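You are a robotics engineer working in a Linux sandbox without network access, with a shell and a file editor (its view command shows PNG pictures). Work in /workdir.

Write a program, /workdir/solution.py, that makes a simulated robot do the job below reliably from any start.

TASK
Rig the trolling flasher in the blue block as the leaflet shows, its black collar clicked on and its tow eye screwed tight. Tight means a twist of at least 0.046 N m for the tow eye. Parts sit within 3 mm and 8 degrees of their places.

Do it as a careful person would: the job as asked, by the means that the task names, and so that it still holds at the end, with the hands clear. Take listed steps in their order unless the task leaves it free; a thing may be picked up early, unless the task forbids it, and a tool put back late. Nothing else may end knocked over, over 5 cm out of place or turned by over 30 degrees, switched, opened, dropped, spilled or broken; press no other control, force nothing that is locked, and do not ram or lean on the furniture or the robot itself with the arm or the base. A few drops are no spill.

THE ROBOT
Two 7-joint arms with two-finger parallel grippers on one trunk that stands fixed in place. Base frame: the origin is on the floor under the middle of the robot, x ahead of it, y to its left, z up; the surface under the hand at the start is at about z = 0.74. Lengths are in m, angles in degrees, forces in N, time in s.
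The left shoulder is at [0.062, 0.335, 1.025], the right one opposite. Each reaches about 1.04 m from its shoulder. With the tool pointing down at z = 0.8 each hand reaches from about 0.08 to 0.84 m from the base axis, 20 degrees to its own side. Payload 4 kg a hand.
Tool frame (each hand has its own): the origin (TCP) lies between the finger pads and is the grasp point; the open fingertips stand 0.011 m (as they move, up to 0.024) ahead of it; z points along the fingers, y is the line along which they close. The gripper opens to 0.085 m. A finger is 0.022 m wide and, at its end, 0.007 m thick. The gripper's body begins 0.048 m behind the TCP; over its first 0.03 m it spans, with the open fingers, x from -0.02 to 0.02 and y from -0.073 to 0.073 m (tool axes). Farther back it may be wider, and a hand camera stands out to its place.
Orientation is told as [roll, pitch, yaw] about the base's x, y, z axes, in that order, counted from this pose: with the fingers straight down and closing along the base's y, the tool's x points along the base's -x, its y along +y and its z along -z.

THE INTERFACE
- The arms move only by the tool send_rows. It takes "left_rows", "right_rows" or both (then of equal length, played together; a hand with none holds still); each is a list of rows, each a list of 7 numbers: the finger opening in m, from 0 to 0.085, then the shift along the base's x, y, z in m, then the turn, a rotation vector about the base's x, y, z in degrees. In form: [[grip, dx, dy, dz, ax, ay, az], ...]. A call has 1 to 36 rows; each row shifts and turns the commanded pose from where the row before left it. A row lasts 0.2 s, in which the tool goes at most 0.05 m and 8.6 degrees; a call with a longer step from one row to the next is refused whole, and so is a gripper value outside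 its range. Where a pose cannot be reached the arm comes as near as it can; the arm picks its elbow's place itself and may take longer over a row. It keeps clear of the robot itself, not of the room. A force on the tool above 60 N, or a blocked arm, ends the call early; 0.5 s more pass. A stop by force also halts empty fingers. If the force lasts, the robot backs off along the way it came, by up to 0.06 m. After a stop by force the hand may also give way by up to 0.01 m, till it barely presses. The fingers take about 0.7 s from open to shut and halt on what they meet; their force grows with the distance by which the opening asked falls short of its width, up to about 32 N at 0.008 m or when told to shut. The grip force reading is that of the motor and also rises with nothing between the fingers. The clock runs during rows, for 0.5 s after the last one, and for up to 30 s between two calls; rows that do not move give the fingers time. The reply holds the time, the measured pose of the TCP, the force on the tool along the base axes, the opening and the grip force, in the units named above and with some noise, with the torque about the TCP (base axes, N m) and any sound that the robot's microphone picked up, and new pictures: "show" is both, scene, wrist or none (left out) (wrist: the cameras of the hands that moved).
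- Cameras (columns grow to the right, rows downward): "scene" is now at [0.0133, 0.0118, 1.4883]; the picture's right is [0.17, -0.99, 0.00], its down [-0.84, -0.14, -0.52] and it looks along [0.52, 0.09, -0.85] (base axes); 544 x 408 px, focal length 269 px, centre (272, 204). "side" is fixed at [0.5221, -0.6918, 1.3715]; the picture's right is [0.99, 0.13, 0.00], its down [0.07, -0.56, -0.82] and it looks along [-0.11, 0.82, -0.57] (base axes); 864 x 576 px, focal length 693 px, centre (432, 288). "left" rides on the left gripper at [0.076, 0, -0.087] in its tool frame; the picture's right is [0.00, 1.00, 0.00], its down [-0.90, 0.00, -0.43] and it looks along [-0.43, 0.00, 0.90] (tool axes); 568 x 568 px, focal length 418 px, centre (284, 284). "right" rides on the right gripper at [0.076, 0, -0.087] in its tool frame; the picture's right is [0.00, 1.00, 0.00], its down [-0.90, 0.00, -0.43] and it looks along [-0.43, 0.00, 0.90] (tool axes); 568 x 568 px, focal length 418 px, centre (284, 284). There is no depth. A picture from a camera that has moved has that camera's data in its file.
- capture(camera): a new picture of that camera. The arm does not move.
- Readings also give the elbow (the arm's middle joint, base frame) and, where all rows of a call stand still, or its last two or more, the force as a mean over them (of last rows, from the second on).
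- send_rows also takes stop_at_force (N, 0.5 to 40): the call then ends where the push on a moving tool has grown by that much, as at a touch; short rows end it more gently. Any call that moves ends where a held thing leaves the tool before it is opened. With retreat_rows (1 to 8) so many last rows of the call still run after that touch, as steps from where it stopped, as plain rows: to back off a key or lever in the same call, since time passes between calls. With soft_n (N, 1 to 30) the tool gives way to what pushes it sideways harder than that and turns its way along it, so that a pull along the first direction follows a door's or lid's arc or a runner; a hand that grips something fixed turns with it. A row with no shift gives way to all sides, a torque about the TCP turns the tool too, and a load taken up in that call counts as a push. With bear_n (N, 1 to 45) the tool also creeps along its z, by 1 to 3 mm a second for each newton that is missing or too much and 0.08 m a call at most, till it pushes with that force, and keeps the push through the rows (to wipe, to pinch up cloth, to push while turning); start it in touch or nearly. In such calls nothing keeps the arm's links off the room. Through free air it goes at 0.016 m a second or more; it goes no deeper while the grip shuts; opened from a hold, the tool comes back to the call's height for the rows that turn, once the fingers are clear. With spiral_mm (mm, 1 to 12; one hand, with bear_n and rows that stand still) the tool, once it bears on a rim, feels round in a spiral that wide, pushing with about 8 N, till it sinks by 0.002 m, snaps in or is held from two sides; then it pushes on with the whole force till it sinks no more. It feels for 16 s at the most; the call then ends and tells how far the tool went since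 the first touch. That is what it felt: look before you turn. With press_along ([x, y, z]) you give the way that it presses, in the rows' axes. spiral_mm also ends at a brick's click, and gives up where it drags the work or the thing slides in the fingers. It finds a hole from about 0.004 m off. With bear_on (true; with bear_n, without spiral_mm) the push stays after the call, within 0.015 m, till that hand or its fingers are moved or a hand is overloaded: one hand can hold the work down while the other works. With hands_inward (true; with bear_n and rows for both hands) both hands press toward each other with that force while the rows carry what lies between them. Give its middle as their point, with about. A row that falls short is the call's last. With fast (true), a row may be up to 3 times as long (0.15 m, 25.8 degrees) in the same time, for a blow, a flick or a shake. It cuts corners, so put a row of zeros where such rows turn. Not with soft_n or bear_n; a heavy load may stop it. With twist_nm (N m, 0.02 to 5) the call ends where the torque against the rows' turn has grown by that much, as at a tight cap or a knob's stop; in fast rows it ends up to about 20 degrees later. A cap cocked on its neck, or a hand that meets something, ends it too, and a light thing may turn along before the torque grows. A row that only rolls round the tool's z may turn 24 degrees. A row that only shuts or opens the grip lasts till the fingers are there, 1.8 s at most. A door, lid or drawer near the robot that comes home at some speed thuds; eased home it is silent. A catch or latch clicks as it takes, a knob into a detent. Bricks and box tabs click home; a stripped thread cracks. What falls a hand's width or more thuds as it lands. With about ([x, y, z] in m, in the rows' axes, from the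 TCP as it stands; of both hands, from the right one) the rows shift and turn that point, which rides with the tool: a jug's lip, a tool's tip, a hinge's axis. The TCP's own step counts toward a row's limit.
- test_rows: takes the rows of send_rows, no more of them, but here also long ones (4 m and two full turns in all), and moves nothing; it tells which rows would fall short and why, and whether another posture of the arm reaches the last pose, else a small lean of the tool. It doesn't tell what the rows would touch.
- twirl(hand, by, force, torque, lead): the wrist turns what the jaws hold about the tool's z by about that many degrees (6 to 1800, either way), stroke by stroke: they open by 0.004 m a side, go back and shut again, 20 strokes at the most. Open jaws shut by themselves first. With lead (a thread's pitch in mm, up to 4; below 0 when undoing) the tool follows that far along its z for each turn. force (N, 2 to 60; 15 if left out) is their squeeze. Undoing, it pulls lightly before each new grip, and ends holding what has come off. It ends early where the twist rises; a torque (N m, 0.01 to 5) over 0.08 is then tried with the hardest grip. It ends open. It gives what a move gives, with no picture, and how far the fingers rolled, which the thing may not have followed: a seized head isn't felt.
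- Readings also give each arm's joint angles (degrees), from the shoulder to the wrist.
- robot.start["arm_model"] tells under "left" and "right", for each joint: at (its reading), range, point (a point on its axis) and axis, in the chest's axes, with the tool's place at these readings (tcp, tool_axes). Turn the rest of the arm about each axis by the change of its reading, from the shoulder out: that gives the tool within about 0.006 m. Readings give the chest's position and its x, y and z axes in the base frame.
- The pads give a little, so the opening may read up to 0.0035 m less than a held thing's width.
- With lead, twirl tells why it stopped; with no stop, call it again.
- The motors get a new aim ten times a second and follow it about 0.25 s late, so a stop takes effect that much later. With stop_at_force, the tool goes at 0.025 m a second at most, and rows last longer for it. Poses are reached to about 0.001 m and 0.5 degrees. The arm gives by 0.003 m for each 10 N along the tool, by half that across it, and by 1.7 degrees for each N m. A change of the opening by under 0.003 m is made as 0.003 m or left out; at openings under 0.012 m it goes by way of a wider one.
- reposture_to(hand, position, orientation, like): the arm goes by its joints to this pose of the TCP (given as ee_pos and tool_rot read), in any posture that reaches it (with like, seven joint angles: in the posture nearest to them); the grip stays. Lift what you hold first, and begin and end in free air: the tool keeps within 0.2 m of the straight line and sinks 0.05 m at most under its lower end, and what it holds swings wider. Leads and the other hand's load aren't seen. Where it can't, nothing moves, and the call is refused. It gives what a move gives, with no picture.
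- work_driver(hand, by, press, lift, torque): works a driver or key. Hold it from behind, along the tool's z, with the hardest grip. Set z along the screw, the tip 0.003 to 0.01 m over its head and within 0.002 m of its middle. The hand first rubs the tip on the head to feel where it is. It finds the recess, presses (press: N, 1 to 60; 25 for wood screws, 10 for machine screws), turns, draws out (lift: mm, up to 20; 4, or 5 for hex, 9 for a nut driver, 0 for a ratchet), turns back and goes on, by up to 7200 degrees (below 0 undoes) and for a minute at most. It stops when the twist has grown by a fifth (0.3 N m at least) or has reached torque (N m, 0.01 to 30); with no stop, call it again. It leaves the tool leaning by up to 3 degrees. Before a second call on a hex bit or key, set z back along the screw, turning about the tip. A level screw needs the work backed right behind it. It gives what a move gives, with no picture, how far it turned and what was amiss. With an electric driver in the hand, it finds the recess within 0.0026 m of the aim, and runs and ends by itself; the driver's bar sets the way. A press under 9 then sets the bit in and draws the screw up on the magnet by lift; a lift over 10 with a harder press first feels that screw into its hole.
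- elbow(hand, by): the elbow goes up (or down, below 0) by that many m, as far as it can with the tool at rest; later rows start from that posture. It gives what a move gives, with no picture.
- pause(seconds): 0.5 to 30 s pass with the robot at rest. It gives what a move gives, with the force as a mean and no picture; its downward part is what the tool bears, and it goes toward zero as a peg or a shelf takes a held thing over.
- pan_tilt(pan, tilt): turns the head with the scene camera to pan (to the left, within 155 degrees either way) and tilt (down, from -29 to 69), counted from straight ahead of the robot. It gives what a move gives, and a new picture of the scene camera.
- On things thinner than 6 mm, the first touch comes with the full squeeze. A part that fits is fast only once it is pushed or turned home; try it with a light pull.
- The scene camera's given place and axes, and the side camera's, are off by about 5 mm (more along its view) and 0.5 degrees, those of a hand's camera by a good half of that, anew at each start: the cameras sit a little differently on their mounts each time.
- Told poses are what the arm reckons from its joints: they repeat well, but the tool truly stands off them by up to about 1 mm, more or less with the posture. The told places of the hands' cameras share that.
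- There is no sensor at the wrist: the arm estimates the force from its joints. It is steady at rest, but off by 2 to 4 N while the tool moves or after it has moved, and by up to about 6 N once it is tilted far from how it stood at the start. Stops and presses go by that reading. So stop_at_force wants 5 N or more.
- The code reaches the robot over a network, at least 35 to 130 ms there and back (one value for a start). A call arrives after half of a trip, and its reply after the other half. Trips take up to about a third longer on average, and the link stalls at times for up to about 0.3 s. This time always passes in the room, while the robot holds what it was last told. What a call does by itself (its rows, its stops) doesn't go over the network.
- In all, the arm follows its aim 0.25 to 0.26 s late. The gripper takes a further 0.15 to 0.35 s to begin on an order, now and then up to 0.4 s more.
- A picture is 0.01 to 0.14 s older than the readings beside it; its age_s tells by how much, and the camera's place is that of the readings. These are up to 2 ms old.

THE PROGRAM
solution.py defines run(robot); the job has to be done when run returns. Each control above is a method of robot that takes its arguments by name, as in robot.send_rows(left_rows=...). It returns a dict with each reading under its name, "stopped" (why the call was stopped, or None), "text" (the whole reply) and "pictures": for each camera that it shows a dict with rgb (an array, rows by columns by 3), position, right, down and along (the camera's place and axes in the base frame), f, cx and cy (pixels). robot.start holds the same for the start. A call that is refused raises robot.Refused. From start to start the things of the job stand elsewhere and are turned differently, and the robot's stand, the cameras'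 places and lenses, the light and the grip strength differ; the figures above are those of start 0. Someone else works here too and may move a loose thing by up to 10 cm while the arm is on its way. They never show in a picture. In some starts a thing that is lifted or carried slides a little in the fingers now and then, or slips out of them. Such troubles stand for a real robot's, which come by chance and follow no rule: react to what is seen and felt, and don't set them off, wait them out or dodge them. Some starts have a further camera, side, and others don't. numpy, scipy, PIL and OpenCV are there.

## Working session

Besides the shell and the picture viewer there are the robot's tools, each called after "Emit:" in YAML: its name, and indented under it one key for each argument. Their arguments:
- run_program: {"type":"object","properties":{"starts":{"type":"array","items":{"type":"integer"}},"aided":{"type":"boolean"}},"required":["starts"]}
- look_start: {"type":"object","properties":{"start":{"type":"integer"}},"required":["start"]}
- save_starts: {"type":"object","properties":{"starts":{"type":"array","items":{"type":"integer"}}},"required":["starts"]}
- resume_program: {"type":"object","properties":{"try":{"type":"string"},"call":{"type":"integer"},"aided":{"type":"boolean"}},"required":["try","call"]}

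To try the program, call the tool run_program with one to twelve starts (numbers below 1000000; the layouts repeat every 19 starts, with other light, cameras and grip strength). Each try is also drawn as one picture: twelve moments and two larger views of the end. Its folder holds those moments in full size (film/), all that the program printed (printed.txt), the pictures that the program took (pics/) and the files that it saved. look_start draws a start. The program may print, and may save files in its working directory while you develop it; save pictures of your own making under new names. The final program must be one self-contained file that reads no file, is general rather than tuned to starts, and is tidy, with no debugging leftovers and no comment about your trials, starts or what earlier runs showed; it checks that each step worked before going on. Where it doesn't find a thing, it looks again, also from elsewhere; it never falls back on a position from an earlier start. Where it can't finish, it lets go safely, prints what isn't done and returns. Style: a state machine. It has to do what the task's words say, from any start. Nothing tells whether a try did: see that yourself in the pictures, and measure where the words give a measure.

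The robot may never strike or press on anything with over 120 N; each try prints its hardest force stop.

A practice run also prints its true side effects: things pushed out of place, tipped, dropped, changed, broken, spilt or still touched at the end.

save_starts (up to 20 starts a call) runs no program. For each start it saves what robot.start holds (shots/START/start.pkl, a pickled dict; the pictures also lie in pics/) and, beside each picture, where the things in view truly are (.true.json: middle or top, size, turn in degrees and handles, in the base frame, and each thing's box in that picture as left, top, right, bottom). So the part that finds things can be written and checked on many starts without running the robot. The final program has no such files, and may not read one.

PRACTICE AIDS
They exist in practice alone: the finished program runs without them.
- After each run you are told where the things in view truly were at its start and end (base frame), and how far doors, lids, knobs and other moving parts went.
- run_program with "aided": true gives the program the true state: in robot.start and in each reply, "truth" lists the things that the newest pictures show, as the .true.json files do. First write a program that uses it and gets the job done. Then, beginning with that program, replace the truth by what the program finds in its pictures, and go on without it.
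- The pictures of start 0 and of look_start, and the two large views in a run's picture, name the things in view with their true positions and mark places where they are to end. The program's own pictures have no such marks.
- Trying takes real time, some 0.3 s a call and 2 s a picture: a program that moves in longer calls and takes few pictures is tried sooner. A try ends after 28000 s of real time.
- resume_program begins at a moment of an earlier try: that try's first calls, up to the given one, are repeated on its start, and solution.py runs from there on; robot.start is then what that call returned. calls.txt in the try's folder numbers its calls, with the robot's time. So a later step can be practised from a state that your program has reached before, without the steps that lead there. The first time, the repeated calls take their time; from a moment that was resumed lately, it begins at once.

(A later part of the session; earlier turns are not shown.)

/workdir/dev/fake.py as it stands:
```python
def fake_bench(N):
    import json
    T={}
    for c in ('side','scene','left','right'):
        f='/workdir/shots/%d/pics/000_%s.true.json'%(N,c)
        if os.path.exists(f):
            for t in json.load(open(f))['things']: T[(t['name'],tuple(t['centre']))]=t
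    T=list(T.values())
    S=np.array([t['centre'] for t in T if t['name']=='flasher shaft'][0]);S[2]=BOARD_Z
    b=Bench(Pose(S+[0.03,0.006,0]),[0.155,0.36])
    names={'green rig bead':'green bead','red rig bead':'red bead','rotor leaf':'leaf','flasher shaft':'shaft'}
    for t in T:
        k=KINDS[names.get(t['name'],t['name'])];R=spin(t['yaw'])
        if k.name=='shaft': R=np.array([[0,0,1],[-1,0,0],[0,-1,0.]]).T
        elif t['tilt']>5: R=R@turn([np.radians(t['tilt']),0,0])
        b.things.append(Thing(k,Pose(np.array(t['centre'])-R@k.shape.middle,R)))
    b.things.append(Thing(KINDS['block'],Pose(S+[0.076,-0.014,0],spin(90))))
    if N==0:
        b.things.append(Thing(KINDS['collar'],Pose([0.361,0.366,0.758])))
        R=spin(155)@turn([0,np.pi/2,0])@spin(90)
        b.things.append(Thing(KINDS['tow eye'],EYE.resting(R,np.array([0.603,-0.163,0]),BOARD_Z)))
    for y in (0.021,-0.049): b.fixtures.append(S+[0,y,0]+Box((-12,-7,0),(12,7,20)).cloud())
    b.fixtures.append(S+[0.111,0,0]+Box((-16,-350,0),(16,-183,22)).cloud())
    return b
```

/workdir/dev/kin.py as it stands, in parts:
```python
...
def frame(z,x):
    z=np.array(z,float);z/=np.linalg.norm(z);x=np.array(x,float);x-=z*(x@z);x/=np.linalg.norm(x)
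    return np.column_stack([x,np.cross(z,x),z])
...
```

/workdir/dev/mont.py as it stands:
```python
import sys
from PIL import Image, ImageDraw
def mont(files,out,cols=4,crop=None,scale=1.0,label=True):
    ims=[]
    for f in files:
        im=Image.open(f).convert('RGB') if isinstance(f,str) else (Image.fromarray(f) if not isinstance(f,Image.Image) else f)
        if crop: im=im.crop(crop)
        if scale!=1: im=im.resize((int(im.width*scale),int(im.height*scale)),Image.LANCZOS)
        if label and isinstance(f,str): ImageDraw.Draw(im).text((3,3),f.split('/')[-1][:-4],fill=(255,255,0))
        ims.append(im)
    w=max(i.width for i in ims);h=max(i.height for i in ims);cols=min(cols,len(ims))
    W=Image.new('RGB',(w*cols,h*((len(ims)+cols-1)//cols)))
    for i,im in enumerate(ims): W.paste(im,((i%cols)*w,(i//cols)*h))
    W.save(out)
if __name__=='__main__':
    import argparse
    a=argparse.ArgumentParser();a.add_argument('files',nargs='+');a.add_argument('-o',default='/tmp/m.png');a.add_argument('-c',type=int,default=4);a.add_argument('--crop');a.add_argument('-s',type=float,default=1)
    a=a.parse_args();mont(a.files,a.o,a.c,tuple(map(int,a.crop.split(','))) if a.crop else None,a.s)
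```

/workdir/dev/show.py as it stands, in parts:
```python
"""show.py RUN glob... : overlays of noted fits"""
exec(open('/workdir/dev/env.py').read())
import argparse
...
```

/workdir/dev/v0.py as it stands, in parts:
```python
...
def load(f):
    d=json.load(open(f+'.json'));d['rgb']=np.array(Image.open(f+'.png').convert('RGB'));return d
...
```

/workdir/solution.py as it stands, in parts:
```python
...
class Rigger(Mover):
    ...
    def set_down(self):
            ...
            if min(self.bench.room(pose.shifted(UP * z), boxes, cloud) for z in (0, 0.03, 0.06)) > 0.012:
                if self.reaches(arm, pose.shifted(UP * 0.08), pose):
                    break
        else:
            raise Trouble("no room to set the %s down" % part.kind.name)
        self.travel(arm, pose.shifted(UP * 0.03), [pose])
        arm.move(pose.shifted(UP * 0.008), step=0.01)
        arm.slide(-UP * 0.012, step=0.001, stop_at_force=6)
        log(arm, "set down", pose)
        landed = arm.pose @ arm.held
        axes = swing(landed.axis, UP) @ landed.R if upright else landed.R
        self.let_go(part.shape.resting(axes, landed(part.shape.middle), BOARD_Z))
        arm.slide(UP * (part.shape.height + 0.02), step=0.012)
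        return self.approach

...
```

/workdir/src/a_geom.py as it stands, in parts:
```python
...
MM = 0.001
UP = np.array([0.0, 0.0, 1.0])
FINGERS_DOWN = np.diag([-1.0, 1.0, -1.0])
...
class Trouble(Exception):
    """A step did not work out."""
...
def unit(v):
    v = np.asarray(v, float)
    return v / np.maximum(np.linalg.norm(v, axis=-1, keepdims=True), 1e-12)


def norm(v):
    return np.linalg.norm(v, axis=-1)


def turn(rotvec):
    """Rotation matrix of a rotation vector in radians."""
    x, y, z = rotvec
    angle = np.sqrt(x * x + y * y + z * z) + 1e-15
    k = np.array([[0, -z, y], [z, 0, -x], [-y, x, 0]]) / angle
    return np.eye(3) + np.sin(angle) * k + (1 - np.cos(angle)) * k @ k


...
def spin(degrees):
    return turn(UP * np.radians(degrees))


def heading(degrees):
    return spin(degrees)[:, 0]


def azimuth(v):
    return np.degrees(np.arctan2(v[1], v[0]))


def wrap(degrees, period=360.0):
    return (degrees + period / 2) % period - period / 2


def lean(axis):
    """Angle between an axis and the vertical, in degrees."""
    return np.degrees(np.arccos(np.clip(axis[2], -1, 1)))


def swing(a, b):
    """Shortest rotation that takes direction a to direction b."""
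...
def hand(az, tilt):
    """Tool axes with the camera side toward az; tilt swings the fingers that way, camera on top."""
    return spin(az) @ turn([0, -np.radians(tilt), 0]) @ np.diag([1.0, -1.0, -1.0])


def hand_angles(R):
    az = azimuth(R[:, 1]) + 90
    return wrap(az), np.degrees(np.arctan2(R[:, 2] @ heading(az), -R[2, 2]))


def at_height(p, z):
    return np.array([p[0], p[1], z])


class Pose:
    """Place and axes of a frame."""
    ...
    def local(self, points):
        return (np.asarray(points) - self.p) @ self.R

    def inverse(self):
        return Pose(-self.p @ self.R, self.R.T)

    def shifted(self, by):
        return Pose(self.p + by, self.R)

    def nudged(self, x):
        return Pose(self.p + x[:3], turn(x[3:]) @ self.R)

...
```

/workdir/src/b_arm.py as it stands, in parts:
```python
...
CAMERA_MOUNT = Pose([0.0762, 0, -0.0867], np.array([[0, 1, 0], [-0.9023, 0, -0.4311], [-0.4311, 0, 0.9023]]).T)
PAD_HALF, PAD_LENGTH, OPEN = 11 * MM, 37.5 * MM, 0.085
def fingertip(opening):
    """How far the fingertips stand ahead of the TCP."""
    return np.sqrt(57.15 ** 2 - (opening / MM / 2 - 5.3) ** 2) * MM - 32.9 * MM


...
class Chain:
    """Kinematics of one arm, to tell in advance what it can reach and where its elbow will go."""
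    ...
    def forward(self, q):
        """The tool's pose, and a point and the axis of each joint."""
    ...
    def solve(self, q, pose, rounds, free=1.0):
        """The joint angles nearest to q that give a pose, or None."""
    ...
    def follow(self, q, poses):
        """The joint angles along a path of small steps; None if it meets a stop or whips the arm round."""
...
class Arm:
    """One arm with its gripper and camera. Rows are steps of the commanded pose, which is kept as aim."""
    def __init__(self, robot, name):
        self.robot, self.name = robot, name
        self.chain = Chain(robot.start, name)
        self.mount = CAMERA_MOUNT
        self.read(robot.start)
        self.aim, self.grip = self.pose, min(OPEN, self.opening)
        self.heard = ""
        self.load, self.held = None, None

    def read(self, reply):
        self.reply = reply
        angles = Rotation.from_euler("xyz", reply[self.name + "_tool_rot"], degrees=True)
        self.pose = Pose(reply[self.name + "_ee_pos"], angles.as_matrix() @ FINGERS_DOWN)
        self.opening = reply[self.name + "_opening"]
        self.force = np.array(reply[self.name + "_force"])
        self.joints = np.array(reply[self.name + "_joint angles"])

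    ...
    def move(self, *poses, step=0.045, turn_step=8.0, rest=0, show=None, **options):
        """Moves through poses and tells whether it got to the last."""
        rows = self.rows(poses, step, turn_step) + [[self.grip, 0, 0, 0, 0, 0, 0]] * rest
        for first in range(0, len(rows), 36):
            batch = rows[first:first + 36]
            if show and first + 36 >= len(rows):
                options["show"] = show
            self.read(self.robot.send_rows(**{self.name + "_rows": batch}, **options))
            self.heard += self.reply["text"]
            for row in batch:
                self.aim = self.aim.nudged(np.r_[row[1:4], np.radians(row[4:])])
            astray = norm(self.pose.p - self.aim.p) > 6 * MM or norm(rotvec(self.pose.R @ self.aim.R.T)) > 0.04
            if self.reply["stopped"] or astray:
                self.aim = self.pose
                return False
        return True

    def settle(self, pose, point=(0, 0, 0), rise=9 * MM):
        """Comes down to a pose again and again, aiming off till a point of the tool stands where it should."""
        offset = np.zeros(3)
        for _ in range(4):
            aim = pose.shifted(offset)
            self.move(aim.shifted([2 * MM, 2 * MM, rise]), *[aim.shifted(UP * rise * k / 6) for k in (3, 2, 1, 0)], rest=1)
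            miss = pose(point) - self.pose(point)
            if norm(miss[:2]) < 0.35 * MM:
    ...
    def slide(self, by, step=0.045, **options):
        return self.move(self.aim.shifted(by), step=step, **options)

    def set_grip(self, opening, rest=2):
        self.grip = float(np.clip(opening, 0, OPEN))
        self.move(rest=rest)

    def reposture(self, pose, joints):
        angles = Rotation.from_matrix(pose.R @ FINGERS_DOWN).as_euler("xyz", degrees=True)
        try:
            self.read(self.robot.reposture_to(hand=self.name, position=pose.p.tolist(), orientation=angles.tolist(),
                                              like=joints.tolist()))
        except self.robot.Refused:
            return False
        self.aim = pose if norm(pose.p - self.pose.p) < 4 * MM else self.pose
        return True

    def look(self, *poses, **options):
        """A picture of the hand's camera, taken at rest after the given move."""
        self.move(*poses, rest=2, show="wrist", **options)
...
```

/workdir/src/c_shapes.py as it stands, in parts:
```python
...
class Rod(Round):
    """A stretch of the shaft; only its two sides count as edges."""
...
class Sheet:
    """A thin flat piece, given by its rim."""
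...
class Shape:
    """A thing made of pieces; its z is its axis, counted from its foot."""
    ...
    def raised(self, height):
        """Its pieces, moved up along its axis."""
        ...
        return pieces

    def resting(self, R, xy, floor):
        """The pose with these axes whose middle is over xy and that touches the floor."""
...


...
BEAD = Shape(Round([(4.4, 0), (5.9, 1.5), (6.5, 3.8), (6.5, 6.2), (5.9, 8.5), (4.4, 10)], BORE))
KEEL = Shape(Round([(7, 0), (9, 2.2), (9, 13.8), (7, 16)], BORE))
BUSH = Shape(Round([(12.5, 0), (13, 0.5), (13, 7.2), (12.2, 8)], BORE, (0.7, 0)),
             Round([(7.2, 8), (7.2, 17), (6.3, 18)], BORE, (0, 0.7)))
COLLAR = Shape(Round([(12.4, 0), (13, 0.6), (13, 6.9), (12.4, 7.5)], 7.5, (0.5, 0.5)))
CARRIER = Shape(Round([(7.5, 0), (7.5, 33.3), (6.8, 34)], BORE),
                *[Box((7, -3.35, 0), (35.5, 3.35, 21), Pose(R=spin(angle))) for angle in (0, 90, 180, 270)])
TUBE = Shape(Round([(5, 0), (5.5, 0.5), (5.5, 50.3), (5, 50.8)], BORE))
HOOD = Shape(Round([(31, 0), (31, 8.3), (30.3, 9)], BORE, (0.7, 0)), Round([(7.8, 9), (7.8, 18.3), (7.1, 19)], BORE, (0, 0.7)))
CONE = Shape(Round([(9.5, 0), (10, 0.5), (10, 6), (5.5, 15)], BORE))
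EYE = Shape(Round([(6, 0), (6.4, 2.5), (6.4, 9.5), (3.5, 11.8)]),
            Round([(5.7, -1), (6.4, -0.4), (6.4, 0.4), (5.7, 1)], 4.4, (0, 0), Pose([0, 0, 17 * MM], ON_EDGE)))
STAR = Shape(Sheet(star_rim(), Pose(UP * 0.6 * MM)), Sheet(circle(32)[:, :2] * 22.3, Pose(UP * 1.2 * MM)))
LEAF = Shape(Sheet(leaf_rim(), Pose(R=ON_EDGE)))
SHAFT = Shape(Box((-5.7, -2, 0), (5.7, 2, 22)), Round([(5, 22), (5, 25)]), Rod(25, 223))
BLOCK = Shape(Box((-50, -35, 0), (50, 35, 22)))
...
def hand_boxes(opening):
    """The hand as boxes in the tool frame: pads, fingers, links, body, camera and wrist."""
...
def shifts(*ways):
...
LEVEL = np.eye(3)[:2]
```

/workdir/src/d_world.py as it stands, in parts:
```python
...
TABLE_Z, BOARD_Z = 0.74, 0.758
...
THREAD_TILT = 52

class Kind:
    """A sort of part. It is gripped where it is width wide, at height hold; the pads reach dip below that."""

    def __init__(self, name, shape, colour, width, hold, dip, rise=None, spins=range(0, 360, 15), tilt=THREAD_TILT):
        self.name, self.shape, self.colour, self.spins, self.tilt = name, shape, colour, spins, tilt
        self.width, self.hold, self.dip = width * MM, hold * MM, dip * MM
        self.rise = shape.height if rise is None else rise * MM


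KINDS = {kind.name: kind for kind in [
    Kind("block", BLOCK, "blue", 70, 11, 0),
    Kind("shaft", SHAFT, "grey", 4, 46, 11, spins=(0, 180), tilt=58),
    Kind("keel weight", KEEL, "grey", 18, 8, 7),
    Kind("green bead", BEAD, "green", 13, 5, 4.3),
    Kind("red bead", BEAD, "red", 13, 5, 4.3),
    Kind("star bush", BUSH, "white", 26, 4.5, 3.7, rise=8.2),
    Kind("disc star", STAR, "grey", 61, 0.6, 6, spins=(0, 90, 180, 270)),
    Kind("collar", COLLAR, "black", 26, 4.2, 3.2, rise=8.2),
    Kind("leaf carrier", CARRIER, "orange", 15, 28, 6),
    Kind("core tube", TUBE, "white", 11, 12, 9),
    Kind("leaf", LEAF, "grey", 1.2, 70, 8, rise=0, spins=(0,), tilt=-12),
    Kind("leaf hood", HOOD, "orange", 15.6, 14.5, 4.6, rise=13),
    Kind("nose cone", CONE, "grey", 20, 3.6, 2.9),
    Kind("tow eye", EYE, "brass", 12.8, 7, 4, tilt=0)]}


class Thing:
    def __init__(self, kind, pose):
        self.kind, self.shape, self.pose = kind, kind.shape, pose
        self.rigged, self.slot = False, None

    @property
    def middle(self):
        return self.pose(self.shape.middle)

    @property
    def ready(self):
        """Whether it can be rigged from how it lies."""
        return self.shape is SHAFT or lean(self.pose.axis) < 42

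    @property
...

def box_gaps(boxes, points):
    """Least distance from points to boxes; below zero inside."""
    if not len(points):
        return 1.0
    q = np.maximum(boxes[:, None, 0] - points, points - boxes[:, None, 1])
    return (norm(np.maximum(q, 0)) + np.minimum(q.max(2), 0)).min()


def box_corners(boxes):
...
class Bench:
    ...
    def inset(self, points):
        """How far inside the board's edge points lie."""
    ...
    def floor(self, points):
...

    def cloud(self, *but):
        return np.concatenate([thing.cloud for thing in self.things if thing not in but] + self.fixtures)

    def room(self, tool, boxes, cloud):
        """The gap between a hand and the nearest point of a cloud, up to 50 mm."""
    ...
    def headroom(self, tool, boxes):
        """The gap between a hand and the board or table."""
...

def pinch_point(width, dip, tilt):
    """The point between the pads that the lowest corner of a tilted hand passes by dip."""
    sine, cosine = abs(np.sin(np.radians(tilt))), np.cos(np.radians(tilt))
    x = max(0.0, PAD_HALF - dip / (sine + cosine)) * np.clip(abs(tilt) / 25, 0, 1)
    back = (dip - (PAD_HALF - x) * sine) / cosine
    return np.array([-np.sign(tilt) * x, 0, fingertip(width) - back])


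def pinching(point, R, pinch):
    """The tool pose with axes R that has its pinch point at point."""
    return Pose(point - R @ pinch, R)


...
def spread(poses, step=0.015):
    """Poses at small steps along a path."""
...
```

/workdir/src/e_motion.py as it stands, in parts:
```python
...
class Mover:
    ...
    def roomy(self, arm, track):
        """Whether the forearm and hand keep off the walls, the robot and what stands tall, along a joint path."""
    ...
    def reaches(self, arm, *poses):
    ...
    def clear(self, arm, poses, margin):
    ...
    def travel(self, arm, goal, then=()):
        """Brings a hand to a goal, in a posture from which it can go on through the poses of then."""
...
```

```bash
cd /workdir
python3 - <<'E'
s=open('/workdir/src/d_world.py').read()
a=s.index('class Kind:');b=s.index('def box_gaps(')
s=s[:a]+'''class Kind:
    """A sort of part. It is gripped where it is width wide, at height hold; the pads reach dip below that.

    On the shaft it takes up rise. Let go with a lean under rock, it falls on its foot; knocked over, it leans by lying.
    """

    def __init__(self, name, shape, colour, width, hold, dip, rise=None, spins=range(0, 360, 15), tilt=THREAD_TILT,
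                 rock=24, lying=90):
        self.name, self.shape, self.colour, self.spins, self.tilt = name, shape, colour, spins, tilt
        self.width, self.hold, self.dip = width * MM, hold * MM, dip * MM
        self.rise = shape.height if rise is None else rise * MM
        self.rock, self.lying = rock, lying
        self.reversible = shape in (BEAD, KEEL, COLLAR, TUBE)


KINDS = {kind.name: kind for kind in [
    Kind("block", BLOCK, "blue", 70, 11, 0),
    Kind("shaft", SHAFT, "grey", 4, 46, 11, spins=(0, 180), tilt=58),
    Kind("keel weight", KEEL, "grey", 18, 8, 7),
    Kind("green bead", BEAD, "green", 13, 5, 4.3),
    Kind("red bead", BEAD, "red", 13, 5, 4.3),
    Kind("star bush", BUSH, "white", 26, 4.5, 3.7, rise=8.2, rock=40, lying=121),
    Kind("disc star", STAR, "grey", 61, 0.6, 6, spins=(0, 90, 180, 270)),
    Kind("collar", COLLAR, "black", 26, 4.2, 3.2, rise=8.2, rock=42),
    Kind("leaf carrier", CARRIER, "orange", 15, 28, 6, rock=40),
    Kind("core tube", TUBE, "white", 11, 12, 9, rock=6),
    Kind("leaf", LEAF, "grey", 1.2, 70, 8, rise=0, spins=(0,), tilt=-12),
    Kind("leaf hood", HOOD, "orange", 15.6, 14.5, 4.6, rise=13, rock=42),
    Kind("nose cone", CONE, "grey", 20, 3.6, 2.9, rock=34, lying=116),
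    Kind("tow eye", EYE, "brass", 12.8, 7, 4, tilt=0)]}


class Thing:
    def __init__(self, kind, pose):
        self.kind, self.shape, self.pose = kind, kind.shape, pose
        self.rigged, self.slot = False, None

    @property
    def middle(self):
        return self.pose(self.shape.middle)

    @property
    def stands(self):
        return self.shape is SHAFT or lean(self.pose.axis) < 42

    @property
    def cloud(self):
        return self.pose(self.shape.cloud)

    def ends(self):
        """Its pose, and the one with the other end up if that is all the same."""
        reverse = Pose(UP * self.shape.height, np.diag([1.0, -1.0, -1.0]))
        return [self.pose, self.pose @ reverse][:1 + self.kind.reversible]


'''+s[b:]
a=s.index('def pinch_point(');b=s.index('def pinching(')
s=s[:a]+'''def pinch_point(width, dip, tilt, x=None):
    """The point between the pads that the lowest corner of a tilted hand passes by dip; x may set it to one side."""
    sine, cosine = np.sin(np.radians(tilt)), np.cos(np.radians(tilt))
    if x is None:
        x = -max(0.0, PAD_HALF - dip / (abs(sine) + cosine)) * np.clip(tilt / 25, -1, 1)
    back = (dip - PAD_HALF * abs(sine) - x * sine) / cosine
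    return np.array([x, 0, fingertip(width) - back])


def upright_tilt(axis):
    """The tilt of the hand that stands up an axis given in the tool frame."""
    return np.degrees(np.arctan2(axis[0], -axis[2]))


'''+s[b:]
open('/workdir/src/d_world.py','w').write(s)

s=open('/workdir/src/b_arm.py').read()
s=s.replace('''        self.mount = CAMERA_MOUNT
        self.read(robot.start)
        self.aim, self.grip = self.pose, min(OPEN, self.opening)
        self.heard = ""
        self.load, self.held = None, None
''','''        self.mount = CAMERA_MOUNT
        self.load, self.held, self.width = None, None, 0.0
        self.read(robot.start)
        self.aim, self.grip = self.pose, min(OPEN, self.opening)
        self.heard = ""
''')
s=s.replace('''            if self.reply["stopped"] or astray:
                self.aim = self.pose
                return False
        return True
''','''            if self.reply["stopped"] or astray:
                self.aim = self.pose
                self.check_load()
                return False
            self.check_load()
        return True

    def check_load(self):
        if self.load and self.opening < max(self.width / 2, self.width - 5 * MM):
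            lost, self.load = self.load, None
            raise Trouble("the %s slipped from the fingers" % lost.kind.name)
''')
s=s.replace('''        self.aim = pose if norm(pose.p - self.pose.p) < 4 * MM else self.pose
        return True
''','''        self.aim = pose if norm(pose.p - self.pose.p) < 4 * MM else self.pose
        self.check_load()
        return True
''')
open('/workdir/src/b_arm.py','w').write(s)
E
cat > src/f_grasp.py <<'E'


# ---------------------------------------------------------------- ways to take a part

TILTS = np.arange(-38, 63, 4.0)  # at which the hand can work close over the board


def spread_for(width):
    """The opening with which the fingers go round a part."""
    return min(OPEN, width + 0.012)


def landing(kind, held, width):
    """How best to let a held part go over a level floor: its cost, the tool's pose and whether the part will stand."""
    leans = np.array([lean(hand(0, tilt) @ held.axis) for tilt in TILTS])
    stands = leans.min() < kind.rock
    misses = leans if stands else abs(leans - kind.lying)
    corners, options = box_corners(hand_boxes(spread_for(width))), []
    for tilt, miss in zip(TILTS, misses):
        if miss < (kind.rock if stands else misses.min() + 10):
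            pose = kind.shape.resting(hand(0, tilt) @ held.R, np.zeros(3), 0.0) @ held.inverse()
            drop = max(0.0, -pose(corners)[:, 2].min())
            options.append((drop / MM + 4 * (miss / kind.rock) ** 2, pose.shifted(UP * (drop + 0.3 * MM)), stands))
    return min(options, key=lambda option: option[0])


class Grasp:
    """A way to take a thing: the hand's axes and a spot in the thing's frame, and the point between the pads for it.

    With a final one the thing can go straight to its place; else it is set down first.
    """

    def __init__(self, pose, axes, spot, pinch, width, cost=0.0, final=True):
        self.pose, self.spot, self.width, self.cost, self.final = pose, spot, width, cost, final
        self.tool, self.pinch = pinching(spot, axes, pinch), pinch


def standing_grasps(part):
    """Ways to take a part that stands."""
    kind, spot = part.kind, UP * part.kind.hold
    for angle in kind.spins:
        axes = hand(angle, kind.tilt)
        tilt = hand_angles(part.pose.R @ axes)[1] if kind.shape is SHAFT else kind.tilt
        yield Grasp(part.pose, axes, spot, pinch_point(kind.width, kind.dip, tilt), kind.width)
        for tilt, x in ((0, 0), (0, 7), (0, -7), (25, -6)) if kind.shape not in (SHAFT, LEAF, STAR) else ():
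            pinch = pinch_point(kind.width, kind.dip, tilt, x * MM)
            yield Grasp(part.pose, hand(angle, tilt), spot, pinch, kind.width, 14 + abs(x) / 7, False)


def lying_grasps(part, floor):
    """Ways to take a part that has fallen over, across its axis or by its ends."""
    kind = part.kind
    for pose in part.ends():
        toward = azimuth(pose.axis)
        ways = [(az, UP * kind.hold, kind.width) for az in toward + np.arange(0, 360, 180 if lean(pose.axis) < 160 else 30)]
        if kind.reversible:
            ways.append((toward + 90, kind.shape.middle, kind.shape.height))
        for az, spot, width in ways:
            dip = min(pose(spot)[2] - floor - 0.7 * MM, 10 * MM)
            for tilt in (58, 52, 40, 28, 16, 8, 0, -8, -16, -24, -31, -38):
                for x in (-7, -3.5, 0, 3.5, 7):
                    pinch = pinch_point(width, dip, tilt, x * MM)
                    cover = fingertip(width) - pinch[2]
                    if cover < 2.5 * MM:
                        continue
                    grasp = Grasp(pose, pose.R.T @ hand(az, tilt), spot, pinch, width, max(0, 4 * MM - cover) / MM + abs(x) / 14)
                    held = grasp.tool.inverse()
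                    on_shaft = upright_tilt(held.axis)
                    threads = kind.shape in (BEAD, KEEL, TUBE, CONE) and (50 < on_shaft < 67 or -39 < on_shaft < -30)
                    if threads and abs(held.axis[1]) < 0.1:
                        grasp.cost += 2 * (on_shaft < 0)
                    else:
                        cost, _, stands = landing(kind, held, width)
                        grasp.cost, grasp.final = grasp.cost + cost + (6 if stands else 20), False
                    yield grasp
E
cat > src/g_job.py <<'E'


# ---------------------------------------------------------------- the job

ORDER = ["shaft", "keel weight", "green bead", "star bush", "disc star", "collar", "red bead", "leaf carrier", "core tube",
         "leaf", "leaf", "leaf", "leaf", "leaf hood", "red bead", "nose cone", "green bead", "tow eye"]
TAB_DEPTH = 18.5 * MM
LEAF_SEAT = np.array([22, 0, 3]) * MM


class Rigger(Mover):
    """The job as a state machine: each state does one thing, checks it, and returns the next state."""

    def __init__(self, robot):
        super().__init__(robot)
        self.rig = []
        self.part = self.grasp = self.arm = None
        self.block = self.shaft = None

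    # ------------------------------------------------------------ choosing and taking

    def next_part(self):
        if len(self.rig) == len(ORDER):
            return None
        kind = KINDS[ORDER[len(self.rig)]]
        loose = [thing for thing in self.bench.things if thing.kind is kind and not thing.rigged]
        self.part = min(loose, key=lambda thing: (not thing.stands, -self.bench.floor(thing.middle), thing.middle[1]))
        return self.approach

    def strain(self, arm, pose):
        """How awkward a pose is for an arm."""
        wrist = arm.chain.wrist(pose)
        az, tilt = hand_angles(pose.R)
        askew = abs(wrap(az - azimuth(wrist)))
        straight = max(0, 30 - askew) / 10 * (tilt > 40)
        return (max(0, askew - 70) / (20 if tilt > 25 else 50) + straight + max(0, norm(wrist) - 0.63) / 0.02
                + max(0, 0.36 - norm(wrist)) / 0.02 + max(0, 0.2 - (wrist + arm.chain.shoulder)[0]) / 0.03)

    def choose_grasp(self):
        """The arm and the grasp for the part."""
        part, bench = self.part, self.bench
        cloud, options = np.concatenate([bench.cloud(part), bench.rim_near(part)]), []
        for grasp in standing_grasps(part) if part.stands else lying_grasps(part, bench.floor(part.middle)):
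            pose, boxes = grasp.pose @ grasp.tool, hand_boxes(spread_for(grasp.width))
            if bench.headroom(pose, boxes) < -0.5 * MM:
                continue
            gap = min(bench.room(pose.shifted(UP * z), boxes, cloud) for z in (0, 0.012, 0.025, 0.045, 0.07))
            if gap > 1.5 * MM:
                cost = grasp.cost + max(0, 0.012 - gap) / 0.002 + max(0, 0.004 - gap) / 0.0005
                options += [(cost + self.strain(arm, pose) + 0.5 * (arm is not self.arm), arm, grasp) for arm in self.arms]
        for _, arm, grasp in sorted(options, key=lambda option: option[0]):
            pose = grasp.pose @ grasp.tool
            if self.reaches(arm, pose.shifted(UP * 0.08), pose) and (not grasp.final or self.can_rig(arm)):
                return arm, grasp
        raise Trouble("no way to take the %s" % part.kind.name)

    def can_rig(self, arm):
        """The tow eye and the leaves need an arm that reaches the shaft from straight above."""
        if self.part.shape not in (EYE, LEAF):
            return True
        return norm(arm.chain.wrist(Pose(self.shaft.pose(UP * (SHAFT.height + 0.04)), hand(0, 0)))) < 0.715

    def approach(self):
        """Goes over the part and measures it closely."""
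        part, kind = self.part, self.part.kind
        self.arm, self.grasp = arm, grasp = self.choose_grasp()
        part.pose = grasp.pose
        pose = part.pose @ grasp.tool
        arm.grip = OPEN
        above = max(0.02, part.cloud[:, 2].max() - part.pose(grasp.spot)[2] + 0.012)
        for rise in above + np.arange(0, 0.12, 0.015):
            looks = [pose.shifted(UP * (rise + z) + side * pose.R[:, 1]) for z, side in ((0.03, 0.028), (0.01, -0.02))]
            if self.clear(arm, [*looks, pose.shifted(UP * (rise + 0.01))], 0.005):
                break
        self.travel(arm, looks[0], [looks[1], pose])
        views = [arm.look(), arm.look(looks[1])]
        prior = part.pose
        found = best_move(part.shape, prior, views, shifts(*LEVEL * 0.006))
        tilt = [1, 1, 4] if lean(prior.axis) < 8 else [4, 4, 8]
        part.pose, share = fit(part.shape, found, views, [0.003, 0.003, 0.001], tilt, pivot=grasp.spot)
        if kind.shape is SHAFT:
            part.pose = pinching(part.pose(grasp.spot), swing(prior.axis, part.pose.axis) @ prior.R, grasp.spot)
        note("located", part, prior, share, views)
        return self.take

    def take(self):
        arm, part, grasp = self.arm, self.part, self.grasp
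        pose = part.pose @ grasp.tool
        arm.grip = spread_for(grasp.width)
        arm.move(Pose(at_height(pose.p, arm.aim.p[2]), pose.R), rest=2)
        arm.settle(pose.shifted(UP * 0.016), grasp.pinch, rise=6 * MM)
        if not arm.slide(UP * (pose.p - arm.pose.p), step=0.003, stop_at_force=10) and arm.pose.p[2] > pose.p[2] + 2.5 * MM:
            raise Trouble("the fingers met something beside the %s" % part.kind.name)
        arm.set_grip(0.0, rest=3)
        log(arm, "shut", pose)
        if not max(-0.004, -grasp.width / 2) < arm.opening - grasp.width < 0.003:
            raise Trouble("the %s is not between the fingers" % part.kind.name)
        arm.load, arm.held, arm.width = part, arm.pose.inverse() @ part.pose, arm.opening
        view = arm.look(arm.aim.shifted(UP * 0.01), arm.aim.shifted(UP * 0.045), step=0.012)
        self.check_hold([view])
        if not grasp.final:
            return self.set_down
        return {"shaft": self.stand_shaft, "leaf": self.slot_leaf, "tow eye": self.screw_eye}.get(part.kind.name, self.thread)

    def check_hold(self, views):
        """Measures how the part sits between the fingers."""
        arm, part, spot = self.arm, self.part, self.grasp.spot
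        views = [view.in_hand() for view in views]
        prior = arm.held.shifted([0, -arm.held(spot)[1], 0])
        if part.shape in (SHAFT, LEAF):
            arm.held = prior
            note("held", Thing(part.kind, arm.held), prior, 0, views)
            return
        arm.held, share = fit(part.shape, prior, views, [0.001, 0.0003, 0.001], [1, 3, 1], reaches=(5, 3, 2, 2), pivot=spot)
        note("held", Thing(part.kind, arm.held), prior, share, views)

    def let_go(self, pose):
        """Opens the fingers on the part where it now stands."""
        arm = self.arm
        arm.load, self.part.pose = None, pose
        arm.set_grip(spread_for(arm.width), rest=3)

    def free_spots(self):
        """Bare places on the board, with the distance to the nearest thing."""
        grid = np.mgrid[-1:1.01:0.1, -1:1.01:0.05].reshape(2, -1).T * (self.bench.half - 0.035)
        spots, cloud = self.bench.board(np.c_[grid, np.zeros(len(grid))]), self.bench.cloud(self.part)
        gaps = np.array([norm(cloud[:, :2] - spot[:2]).min() for spot in spots]) - self.part.shape.radius
        return [(spot, gap) for spot, gap in zip(spots, gaps) if gap > 0.02]

    def set_down(self):
        """Puts a part on a bare spot: upright if the hand can turn it so, else on its side."""
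        arm, part = self.arm, self.part
        boxes, cloud = hand_boxes(spread_for(arm.width)), self.bench.cloud(part)
        _, over_origin, stands = landing(part.kind, arm.held, arm.width)
        options = []
        for spot, gap in self.free_spots():
            for az in azimuth(spot - arm.chain.shoulder) + np.array([0, 50, -50]):
                pose = Pose(at_height(spot, BOARD_Z), spin(az)) @ over_origin
                cost = self.strain(arm, pose) + max(0, 0.06 - gap) / 0.008 + abs(spot[1] - self.bench.board.p[1]) / 0.15
                options.append((cost + max(0, 0.06 - self.bench.inset(spot)) / 0.02, pose))
        for _, pose in sorted(options, key=lambda option: option[0])[:200]:
            if min(self.bench.room(pose.shifted(UP * z), boxes, cloud) for z in (0, 0.03, 0.06)) > 0.012:
                if self.reaches(arm, pose.shifted(UP * 0.08), pose):
                    break
        else:
            raise Trouble("no room to set the %s down" % part.kind.name)
        self.travel(arm, pose.shifted(UP * 0.03), [pose])
        arm.move(pose.shifted(UP * 0.008), step=0.01)
        arm.slide(-UP * 0.012, step=0.001, stop_at_force=6)
        log(arm, "set down", pose)
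        landed = arm.pose @ arm.held
        axes = swing(landed.axis, UP) @ landed.R if stands else landed.R
        self.let_go(part.shape.resting(axes, landed(part.shape.middle), BOARD_Z))
        arm.slide(UP * (part.shape.height + 0.02), step=0.012)
        return self.approach

    # ------------------------------------------------------------ the shaft

    def stand_shaft(self):
        arm, block = self.arm, self.block
        mouth = block.pose @ Pose(UP * BLOCK.height)
        options = [mouth @ Pose(R=spin(angle)) @ arm.held.inverse() for angle in (0, 180)]
        goal = min(options, key=lambda pose: self.strain(arm, pose) + 99 * (not self.reaches(arm, pose.shifted(UP * 0.04), pose)))
        self.travel(arm, goal.shifted(UP * 0.025), [goal.shifted(-UP * TAB_DEPTH)])
        view = arm.look(goal.shifted(UP * 0.012), step=0.01)
        prior = block.pose
        block.pose, share = fit(BLOCK, best_move(BLOCK, prior, [view], shifts(*LEVEL * 0.004)), [view], [0.003, 0.003, 0.0005], [0.1, 0.1, 2])
        note("block", block, prior, share, [view])
        goal = block.pose @ prior.inverse() @ goal
        arm.settle(goal.shifted(UP * 0.004), arm.held.p)
        log(arm, "settled", goal)
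        arm.slide(-UP * (TAB_DEPTH + 0.008), step=0.0015, stop_at_force=8)
        log(arm, "in", goal)
        seat = block.pose @ Pose(UP * (BLOCK.height - TAB_DEPTH))
        self.let_go(seat)
        self.shaft = self.part
        return self.draw_back

    def measure_shaft(self, views):
        """Measures the shaft's lean from the sides of its bare upper stretch."""
        height, last = self.stack_height(), self.rig[-1]
        pieces = [Rod(max(height / MM + 1, 150), SHAFT.height / MM - 0.5)]
        if SHAFT.height - height < 0.04:
            pieces += last.shape.raised(height - last.kind.rise)
        bare = Shape(*pieces)
        upright = Pose(self.shaft.pose.p, self.block.pose.R)
        pivot = UP * TAB_DEPTH / 2
        found = best_move(bare, upright, views, np.c_[np.zeros((2, 3)), LEVEL * np.radians(2.6)], pivot)
        pose, share = fit(bare, found, views, 0.0001, [1.5, 1.5, 0.01], reaches=(2, 2), pivot=pivot)
        note("shaft", Thing(Kind("rod", bare, "", 0, 223, 0), pose), upright, share, views)
        self.shaft.pose = Pose(upright.p, pose.R)

    def stack_height(self):
        """Where on the shaft the next part comes to rest."""
        return 25 * MM + sum(thing.kind.rise for thing in self.rig[1:])

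    # ------------------------------------------------------------ parts that go on the shaft

    def on_shaft(self, height, az):
        """The tool pose that has the held part's foot at a height on the shaft, with the camera side toward az."""
        held, shaft = self.arm.held, self.shaft.pose
        axis = -UP if self.part.shape is EYE else held.axis
        R = hand(az, upright_tilt(axis))
        return pinching(shaft(UP * height), swing(R @ axis, shaft.axis) @ R, held.p)

    def looks_at_tip(self, az):
        """Two poses from which the camera sees the shaft's tip beside the held part."""
        over = self.on_shaft(SHAFT.height + 0.014, az)
        back = -np.sign(hand_angles(over.R)[1] - 5) * heading(az)
        reach = max(0.045, norm(self.part.shape.corners[:, :2]).max() + 0.02)
        if back @ heading(az) > 0:
            reach = 0.015
        return [over.shifted(reach * back + way * heading(az + 90)) for way in (0.045, -0.045)]

    def choose_side(self):
        arm, seat = self.arm, self.stack_height()
        cloud, boxes = self.bench.cloud(self.part, *self.rig), hand_boxes(spread_for(arm.width))
        sides = np.arange(-180, 180, 10.0)
        if self.part.shape in (STAR, CARRIER):
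            twist = (self.on_shaft(seat, 0) @ arm.held).yaw
            sides = self.block.pose.yaw - twist + np.arange(0, 360, 90)
        options = []
        for az in sides:
            low, looks = self.on_shaft(seat, az), self.looks_at_tip(az)
            away = low.shifted(self.way_out(low) + UP * 0.02)
            gap = min(self.bench.room(pose, boxes, cloud) for pose in (low, away))
            if gap > 3 * MM:
                cost = self.strain(arm, low) + max(self.strain(arm, pose) for pose in looks) + max(0, 0.02 - gap) / 0.003
                options.append((cost, az, (looks[0].shifted(UP * 0.02), *looks, self.on_shaft(SHAFT.height, az), low, away)))
        for _, az, poses in sorted(options, key=lambda option: option[0]):
            if self.reaches(arm, *poses):
                return az, poses[1:]
        raise Trouble("no way to the shaft")

    def way_out(self, pose):
        """The level step that takes open fingers off the shaft."""
        return -0.06 * unit(pose.axis * [1, 1, 0])

    def thread(self):
        arm, part, kind = self.arm, self.part, self.part.kind
        top, seat = SHAFT.height, self.stack_height()
        az, poses = self.choose_side()
        self.travel(arm, poses[0], poses[1:])
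        views = [arm.look(), arm.look(poses[1])]
        self.measure_shaft(views)
        self.check_hold(views)
        arm.move(self.on_shaft(top + 0.014, az), step=0.02)
        arm.settle(self.on_shaft(top + 0.004, az), arm.held.p)
        log(arm, "settled", self.on_shaft(top + 0.004, az))
        down = -self.shaft.pose.axis
        entry = min(0.014, top - seat - 0.001)
        arm.slide(down * (0.004 + entry), step=0.0015, stop_at_force=8)
        log(arm, "entered", self.on_shaft(top - entry, az))
        note("entered", Thing(kind, arm.pose @ arm.held), None, 0, [arm.look()])
        if top - entry - seat > 0.016:
            arm.slide(down * (top - entry - seat - 0.015), step=0.005, stop_at_force=10)
        log(arm, "near seat", self.on_shaft(seat, az))
        height = self.shaft.pose.local(arm.pose(arm.held.p))[2]
        arm.slide(down * (height - seat + 0.006), step=0.0012, stop_at_force=7)
        log(arm, "seat", self.on_shaft(seat, az))
        if part.shape is COLLAR:
            arm.slide(down * 0.015, step=0.0012, stop_at_force=35)
            log(arm, "pressed", self.on_shaft(seat, az))
        self.let_go(Pose(self.shaft.pose(UP * seat), (arm.pose @ arm.held).R))
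        return self.draw_back

    def draw_back(self):
        arm, part = self.arm, self.part
        lifted = arm.aim.shifted(UP * 0.015)
        arm.move(lifted, step=0.008)
        view = arm.look(lifted.shifted(self.way_out(lifted) + UP * 0.01), step=0.02)
        prior = part.pose
        found, share = fit(part.shape, prior, [view], [0.0005, 0.0005, 0.002], [1, 1, 4])
        note("rigged", Thing(part.kind, found), prior, share, [view])
        part.rigged = True
        self.rig.append(part)
        return self.next_part

    # ------------------------------------------------------------ the leaves

    def rigged(self, shape):
        return [thing for thing in self.rig if thing.shape is shape]

    def leaf_seat(self, slot, turned=0.0):
        return self.rigged(CARRIER)[0].pose @ Pose(R=spin(90 * slot + turned)) @ Pose(LEAF_SEAT)

    def place_rotor(self, pose):
        self.rigged(CARRIER)[0].pose = pose
        for leaf in self.rigged(LEAF):
            leaf.pose = self.leaf_seat(leaf.slot)

    def measure_rotor(self, views):
        carrier = self.rigged(CARRIER)[0]
        pose, share = fit(CARRIER, carrier.pose, views, [0.002, 0.002, 0.0005], [1, 1, 5], pivot=UP * 0.021)
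        note("rotor", Thing(carrier.kind, pose), carrier.pose, share, views)
        self.place_rotor(pose)

    def over_slot(self, slot, turned=0.0):
        """The tool poses in which the held leaf is brought to a slot, the last with the leaf in its seat."""
        seat = self.leaf_seat(slot, turned)
        goal = seat @ self.arm.held.inverse()
        return [goal.shifted(UP * 0.03 + seat.R @ [0.015, 0.02, 0]), goal.shifted(UP * 0.028), goal]

    def slot_leaf(self):
        arm, part = self.arm, self.part
        empty = set(range(4)) - {leaf.slot for leaf in self.rigged(LEAF)}
        within_reach = [slot for slot in empty if self.reaches(arm, *self.over_slot(slot))]
        if not within_reach:
            raise Trouble("no slot for the leaf is within reach")
        slot = min(within_reach, key=lambda slot: self.strain(arm, self.over_slot(slot)[1]))
        poses = self.over_slot(slot)
        self.travel(arm, poses[0], poses[1:])
        self.measure_rotor([arm.look(), arm.look(poses[1])])
        goal, up = self.over_slot(slot)[-1], self.leaf_seat(slot).axis
        arm.settle(goal.shifted(up * 0.022), arm.held.p, rise=6 * MM)
        log(arm, "settled", goal)
        note("over", Thing(part.kind, arm.pose @ arm.held), None, 0, [arm.look()])
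        arm.slide(-up * 0.026, step=0.0012, stop_at_force=6)
        log(arm, "in", goal)
        part.slot = slot
        self.turn_rotor(empty - {slot})
        self.let_go(self.leaf_seat(slot))
        arm.slide(UP * 0.025, step=0.008)
        view = arm.look(arm.aim.shifted(part.pose.R @ [0.015, 0.03, 0]), step=0.015)
        found, share = fit(LEAF, part.pose, [view], 0.001, 3)
        note("rigged", Thing(part.kind, found), part.pose, share, [view])
        part.rigged = True
        self.rig.append(part)
        return self.next_part

    def turn_rotor(self, empty):
        """Turns the carrier by the leaf in the fingers: to bring an empty slot near, at last to square it with the block."""
        arm, carrier = self.arm, self.rigged(CARRIER)[0]
        askew = wrap(carrier.pose.yaw - self.block.pose.yaw, 90)
        options = []
        for angle in np.arange(-90, 91, 15 if empty else 90) - askew:
            strain = min([self.strain(arm, self.over_slot(slot, angle)[1]) for slot in empty], default=0)
            options.append((max(0, strain - 2.5) + abs(angle) / 60, angle))
        start = carrier.pose.inverse() @ arm.aim.shifted(UP * 1.5 * MM)
        for _, angle in sorted(options):
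            arc = [carrier.pose @ Pose(R=spin(each)) @ start for each in np.linspace(0, angle, int(abs(angle) / 4) + 2)]
            if self.roomy(arm, arm.chain.follow(arm.joints, arc + spread([arc[-1], arc[-1].shifted(UP * 0.04)]))):
                if abs(angle) > 2:
                    arm.move(*arc, rest=1)
                    log(arm, "turned %.0f" % angle)
                    self.place_rotor(carrier.pose @ Pose(R=spin(angle)))
                return

    # ------------------------------------------------------------ the tow eye

    def screw_eye(self):
        arm, part = self.arm, self.part
        top = SHAFT.height
        az = azimuth(self.shaft.pose.p - arm.chain.shoulder)
        over = self.on_shaft(top + 0.015, az)
        looks = [over.shifted(-0.01 * heading(az) + way * heading(az + 90)) for way in (0.04, -0.04)]
        self.travel(arm, looks[0], [looks[1], self.on_shaft(top - 0.012, az)])
        views = [arm.look(), arm.look(looks[1])]
        self.measure_shaft(views)
        self.check_hold(views)
        arm.move(self.on_shaft(top + 0.014, az), step=0.02)
        arm.settle(self.on_shaft(top + 0.004, az), arm.held.p)
        log(arm, "settled", self.on_shaft(top, az))
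        arm.slide(-self.shaft.pose.axis * 0.014, step=0.001, stop_at_force=6)
        log(arm, "on tip", self.on_shaft(top, az))
        note("ontip", Thing(part.kind, arm.pose @ arm.held), None, 0, [arm.look()])
        return self.tighten

    def tighten(self):
        return None
E
python3 - <<'E'
s=open('/workdir/src/d_world.py').read()
s=s.replace('''    def cloud(self, *but):''','''    def rim_near(self, thing):
        """The board's edge, where it rises above a thing's foot."""
        return self.rim if self.floor(thing.middle) < BOARD_Z else self.rim[:0]

    def cloud(self, *but):''')
open('/workdir/src/d_world.py','w').write(s)
s=open('/workdir/dev/fake.py').read()
s=s.replace("Pose(S+[0.03,0.006,0]),[0.155,0.36]","Pose(S+[0.035,0.0,0]),[0.15,0.365]")
s=s.replace('''    for y in (0.021''','''    else:
        rng=np.random.default_rng(N)
        for nm in ('collar','tow eye'):
            while 1:
                p=b.board(np.r_[rng.uniform(-1,1,2)*(b.half-.02),0])
                if norm(b.cloud()[:,:2]-p[:2]).min()>.04: break
            R=np.eye(3) if nm=='collar' else spin(rng.uniform(0,360))@turn([0,np.pi/2,0])
            b.things.append(Thing(KINDS[nm],KINDS[nm].shape.resting(R,p,BOARD_Z)))
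    b.fixtures.append(S+[0.235,0,0]+Sheet([(-120,0),(120,0),(120,260),(-120,260)],Pose()).cloud()@(spin(-90)@turn([np.radians(68),0,0])).T)
    for y in (0.021''')
open('/workdir/dev/fake.py','w').write(s)
E
cat > dev/kinsim.py <<'E'
"""offline kinematic test of the planner: kinsim.py layouts..."""
exec(open('/workdir/dev/env.py').read());exec(open('/workdir/dev/fake.py').read())
import time
class Sim:
    class Refused(Exception): pass
    def __init__(s,N):
        s.start=pickle.load(open('/workdir/shots/%d/start.pkl'%N,'rb'));s.ch={n:Chain(s.start,n) for n in('left','right')}
        s.q={n:np.array(s.start[n+'_joint angles']) for n in s.ch};s.p={n:s.ch[n].forward(s.q[n])[0] for n in s.ch};s.o={n:.085 for n in s.ch};s.hops=0
    def reply(s):
        r=dict(stopped=None,text='',t=0)
        for n in s.ch:
            r[n+'_ee_pos']=s.p[n].p;r[n+'_tool_rot']=Rotation.from_matrix(s.p[n].R@FINGERS_DOWN).as_euler('xyz',degrees=True)
            r[n+'_opening']=s.o[n];r[n+'_force']=[0,0,0];r[n+'_joint angles']=s.q[n]
        return r
    def send_rows(s,**kw):
        for n in s.ch:
            for row in kw.get(n+'_rows',[]):
                g=s.p[n].nudged(np.r_[row[1:4],np.radians(row[4:])])
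                for p in spread([s.p[n],g])[1:]:
                    q=s.ch[n].solve(s.q[n],p,12)
                    if q is None or np.any(abs(q)>s.ch[n].limits[:,1]): print('   !! row fails',n,s.q[n].round(),p.p);raise Trouble('row')
                    s.q[n]=q
                s.p[n]=g;s.o[n]=row[0] if row[0]>0 else s.job.grasp.width
        return s.reply()
    def reposture_to(s,hand,position,orientation,like):
        p=Pose(position,Rotation.from_euler('xyz',orientation,degrees=True).as_matrix()@FINGERS_DOWN)
        q=s.ch[hand].solve(np.array(like),p,20);s.hops+=1
        z=min(s.ch[hand].forward(e)[0].p[2] for e in np.linspace(s.q[hand],q,9))
        if z<min(p.p[2],s.p[hand].p[2])-.05: print('   !! sinks');raise s.Refused()
        s.q[hand]=q;s.p[hand]=p;return s.reply()
class V:
    def in_hand(s): return s
def _look(self,*poses,**kw): self.move(*poses,rest=1,**kw);return V()
Arm.look=_look
fit=lambda shape,pose,*a,**k:(pose,1.0)
best_move=lambda shape,pose,*a,**k:pose
note=lambda *a:None
LOG=[]
def log(a,tag='',tgt=None):
    if tag in('shut','seat','in','set down','on tip') or tag.startswith('turned'):
        az,t=hand_angles(a.pose.R);LOG.append('%s %s(%d,%d)'%(tag,a.name[0],az,t))
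for N in map(int,sys.argv[1:]):
    t0=time.time();r=Sim(N);job=r.job=Rigger(r);job.bench=fake_bench(N);job.block=[t for t in job.bench.things if t.kind.name=='block'][0]
    state=job.next_part;LOG.clear();n=0
    try:
        while state and n<120:
            if state==job.next_part and len(job.rig)<18: LOG.append('| '+ORDER[len(job.rig)][:7]+':')
            state=state();n+=1
    except Trouble as e: LOG.append('\n  TROUBLE %s in %s'%(e,state.__name__))
    print(N,'%.0fs hops %d'%(time.time()-t0,r.hops),' '.join(LOG).replace('shut ','').replace('seat ','>'),flush=True)
E
python3 dev/kinsim.py 0 1
```

```text
   !! row fails right [ 36.  70.  -1.   4.  -6. 115. -39.] [0.5647 0.09   0.9534]
0 12s hops 119 | shaft: l(-89,-31) in l(-89,57) | keel we: r(19,51) >r(69,51) | green b: l(-92,52) >l(-69,52) | star bu: r(28,52) >r(0,51) | disc st: l(-89,51) >l(-89,52) | collar: r(89,51) >r(0,51) | red bea: r(93,51) >r(0,51) | leaf ca: r(11,52) >r(75,51) | core tu: r(0,51) >r(0,51) | leaf: r(0,-11) in r(-89,-11) | leaf: r(0,-11) in r(-179,-11) turned 30 r(-150,-11) | leaf: r(0,-11) in r(120,-12) turned -45 r(75,-12) | leaf: r(0,-11) in r(-15,-12) turned 15 r(0,-12) 
  TROUBLE row in slot_leaf
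1 18s hops 184 | shaft: l(-89,-31) in l(-89,57) | keel we: r(15,51) >r(69,51) | green b: r(-26,52) >r(0,51) | star bu: r(97,51) >r(0,51) | disc st: r(0,51) >r(0,51) | collar: r(89,51) >r(0,51) | red bea: r(105,51) >r(0,51) | leaf ca: l(-57,51) >l(-59,52) | core tu: l(0,51) >l(-69,52) | leaf: r(0,-11) in r(-90,-11) | leaf: r(0,-11) in r(-179,-11) | leaf: r(0,-11) in r(90,-12) turned -15 r(75,-12) | leaf: r(0,-11) in r(-14,-12) turned 15 r(0,-12) | leaf ho: l(-88,51) >l(-69,52) | red bea: r(0,0) set down r(52,-2) l(-97,51) >l(-69,52) | nose co: l(-89,51) >l(-69,52) | green b: l(94,0) set down l(-34,-1) l(-94,51) >l(-69,52) | tow eye: r(-88,-7) set down r(-6,61) l(-6,0) on tip l(-34,0)
```

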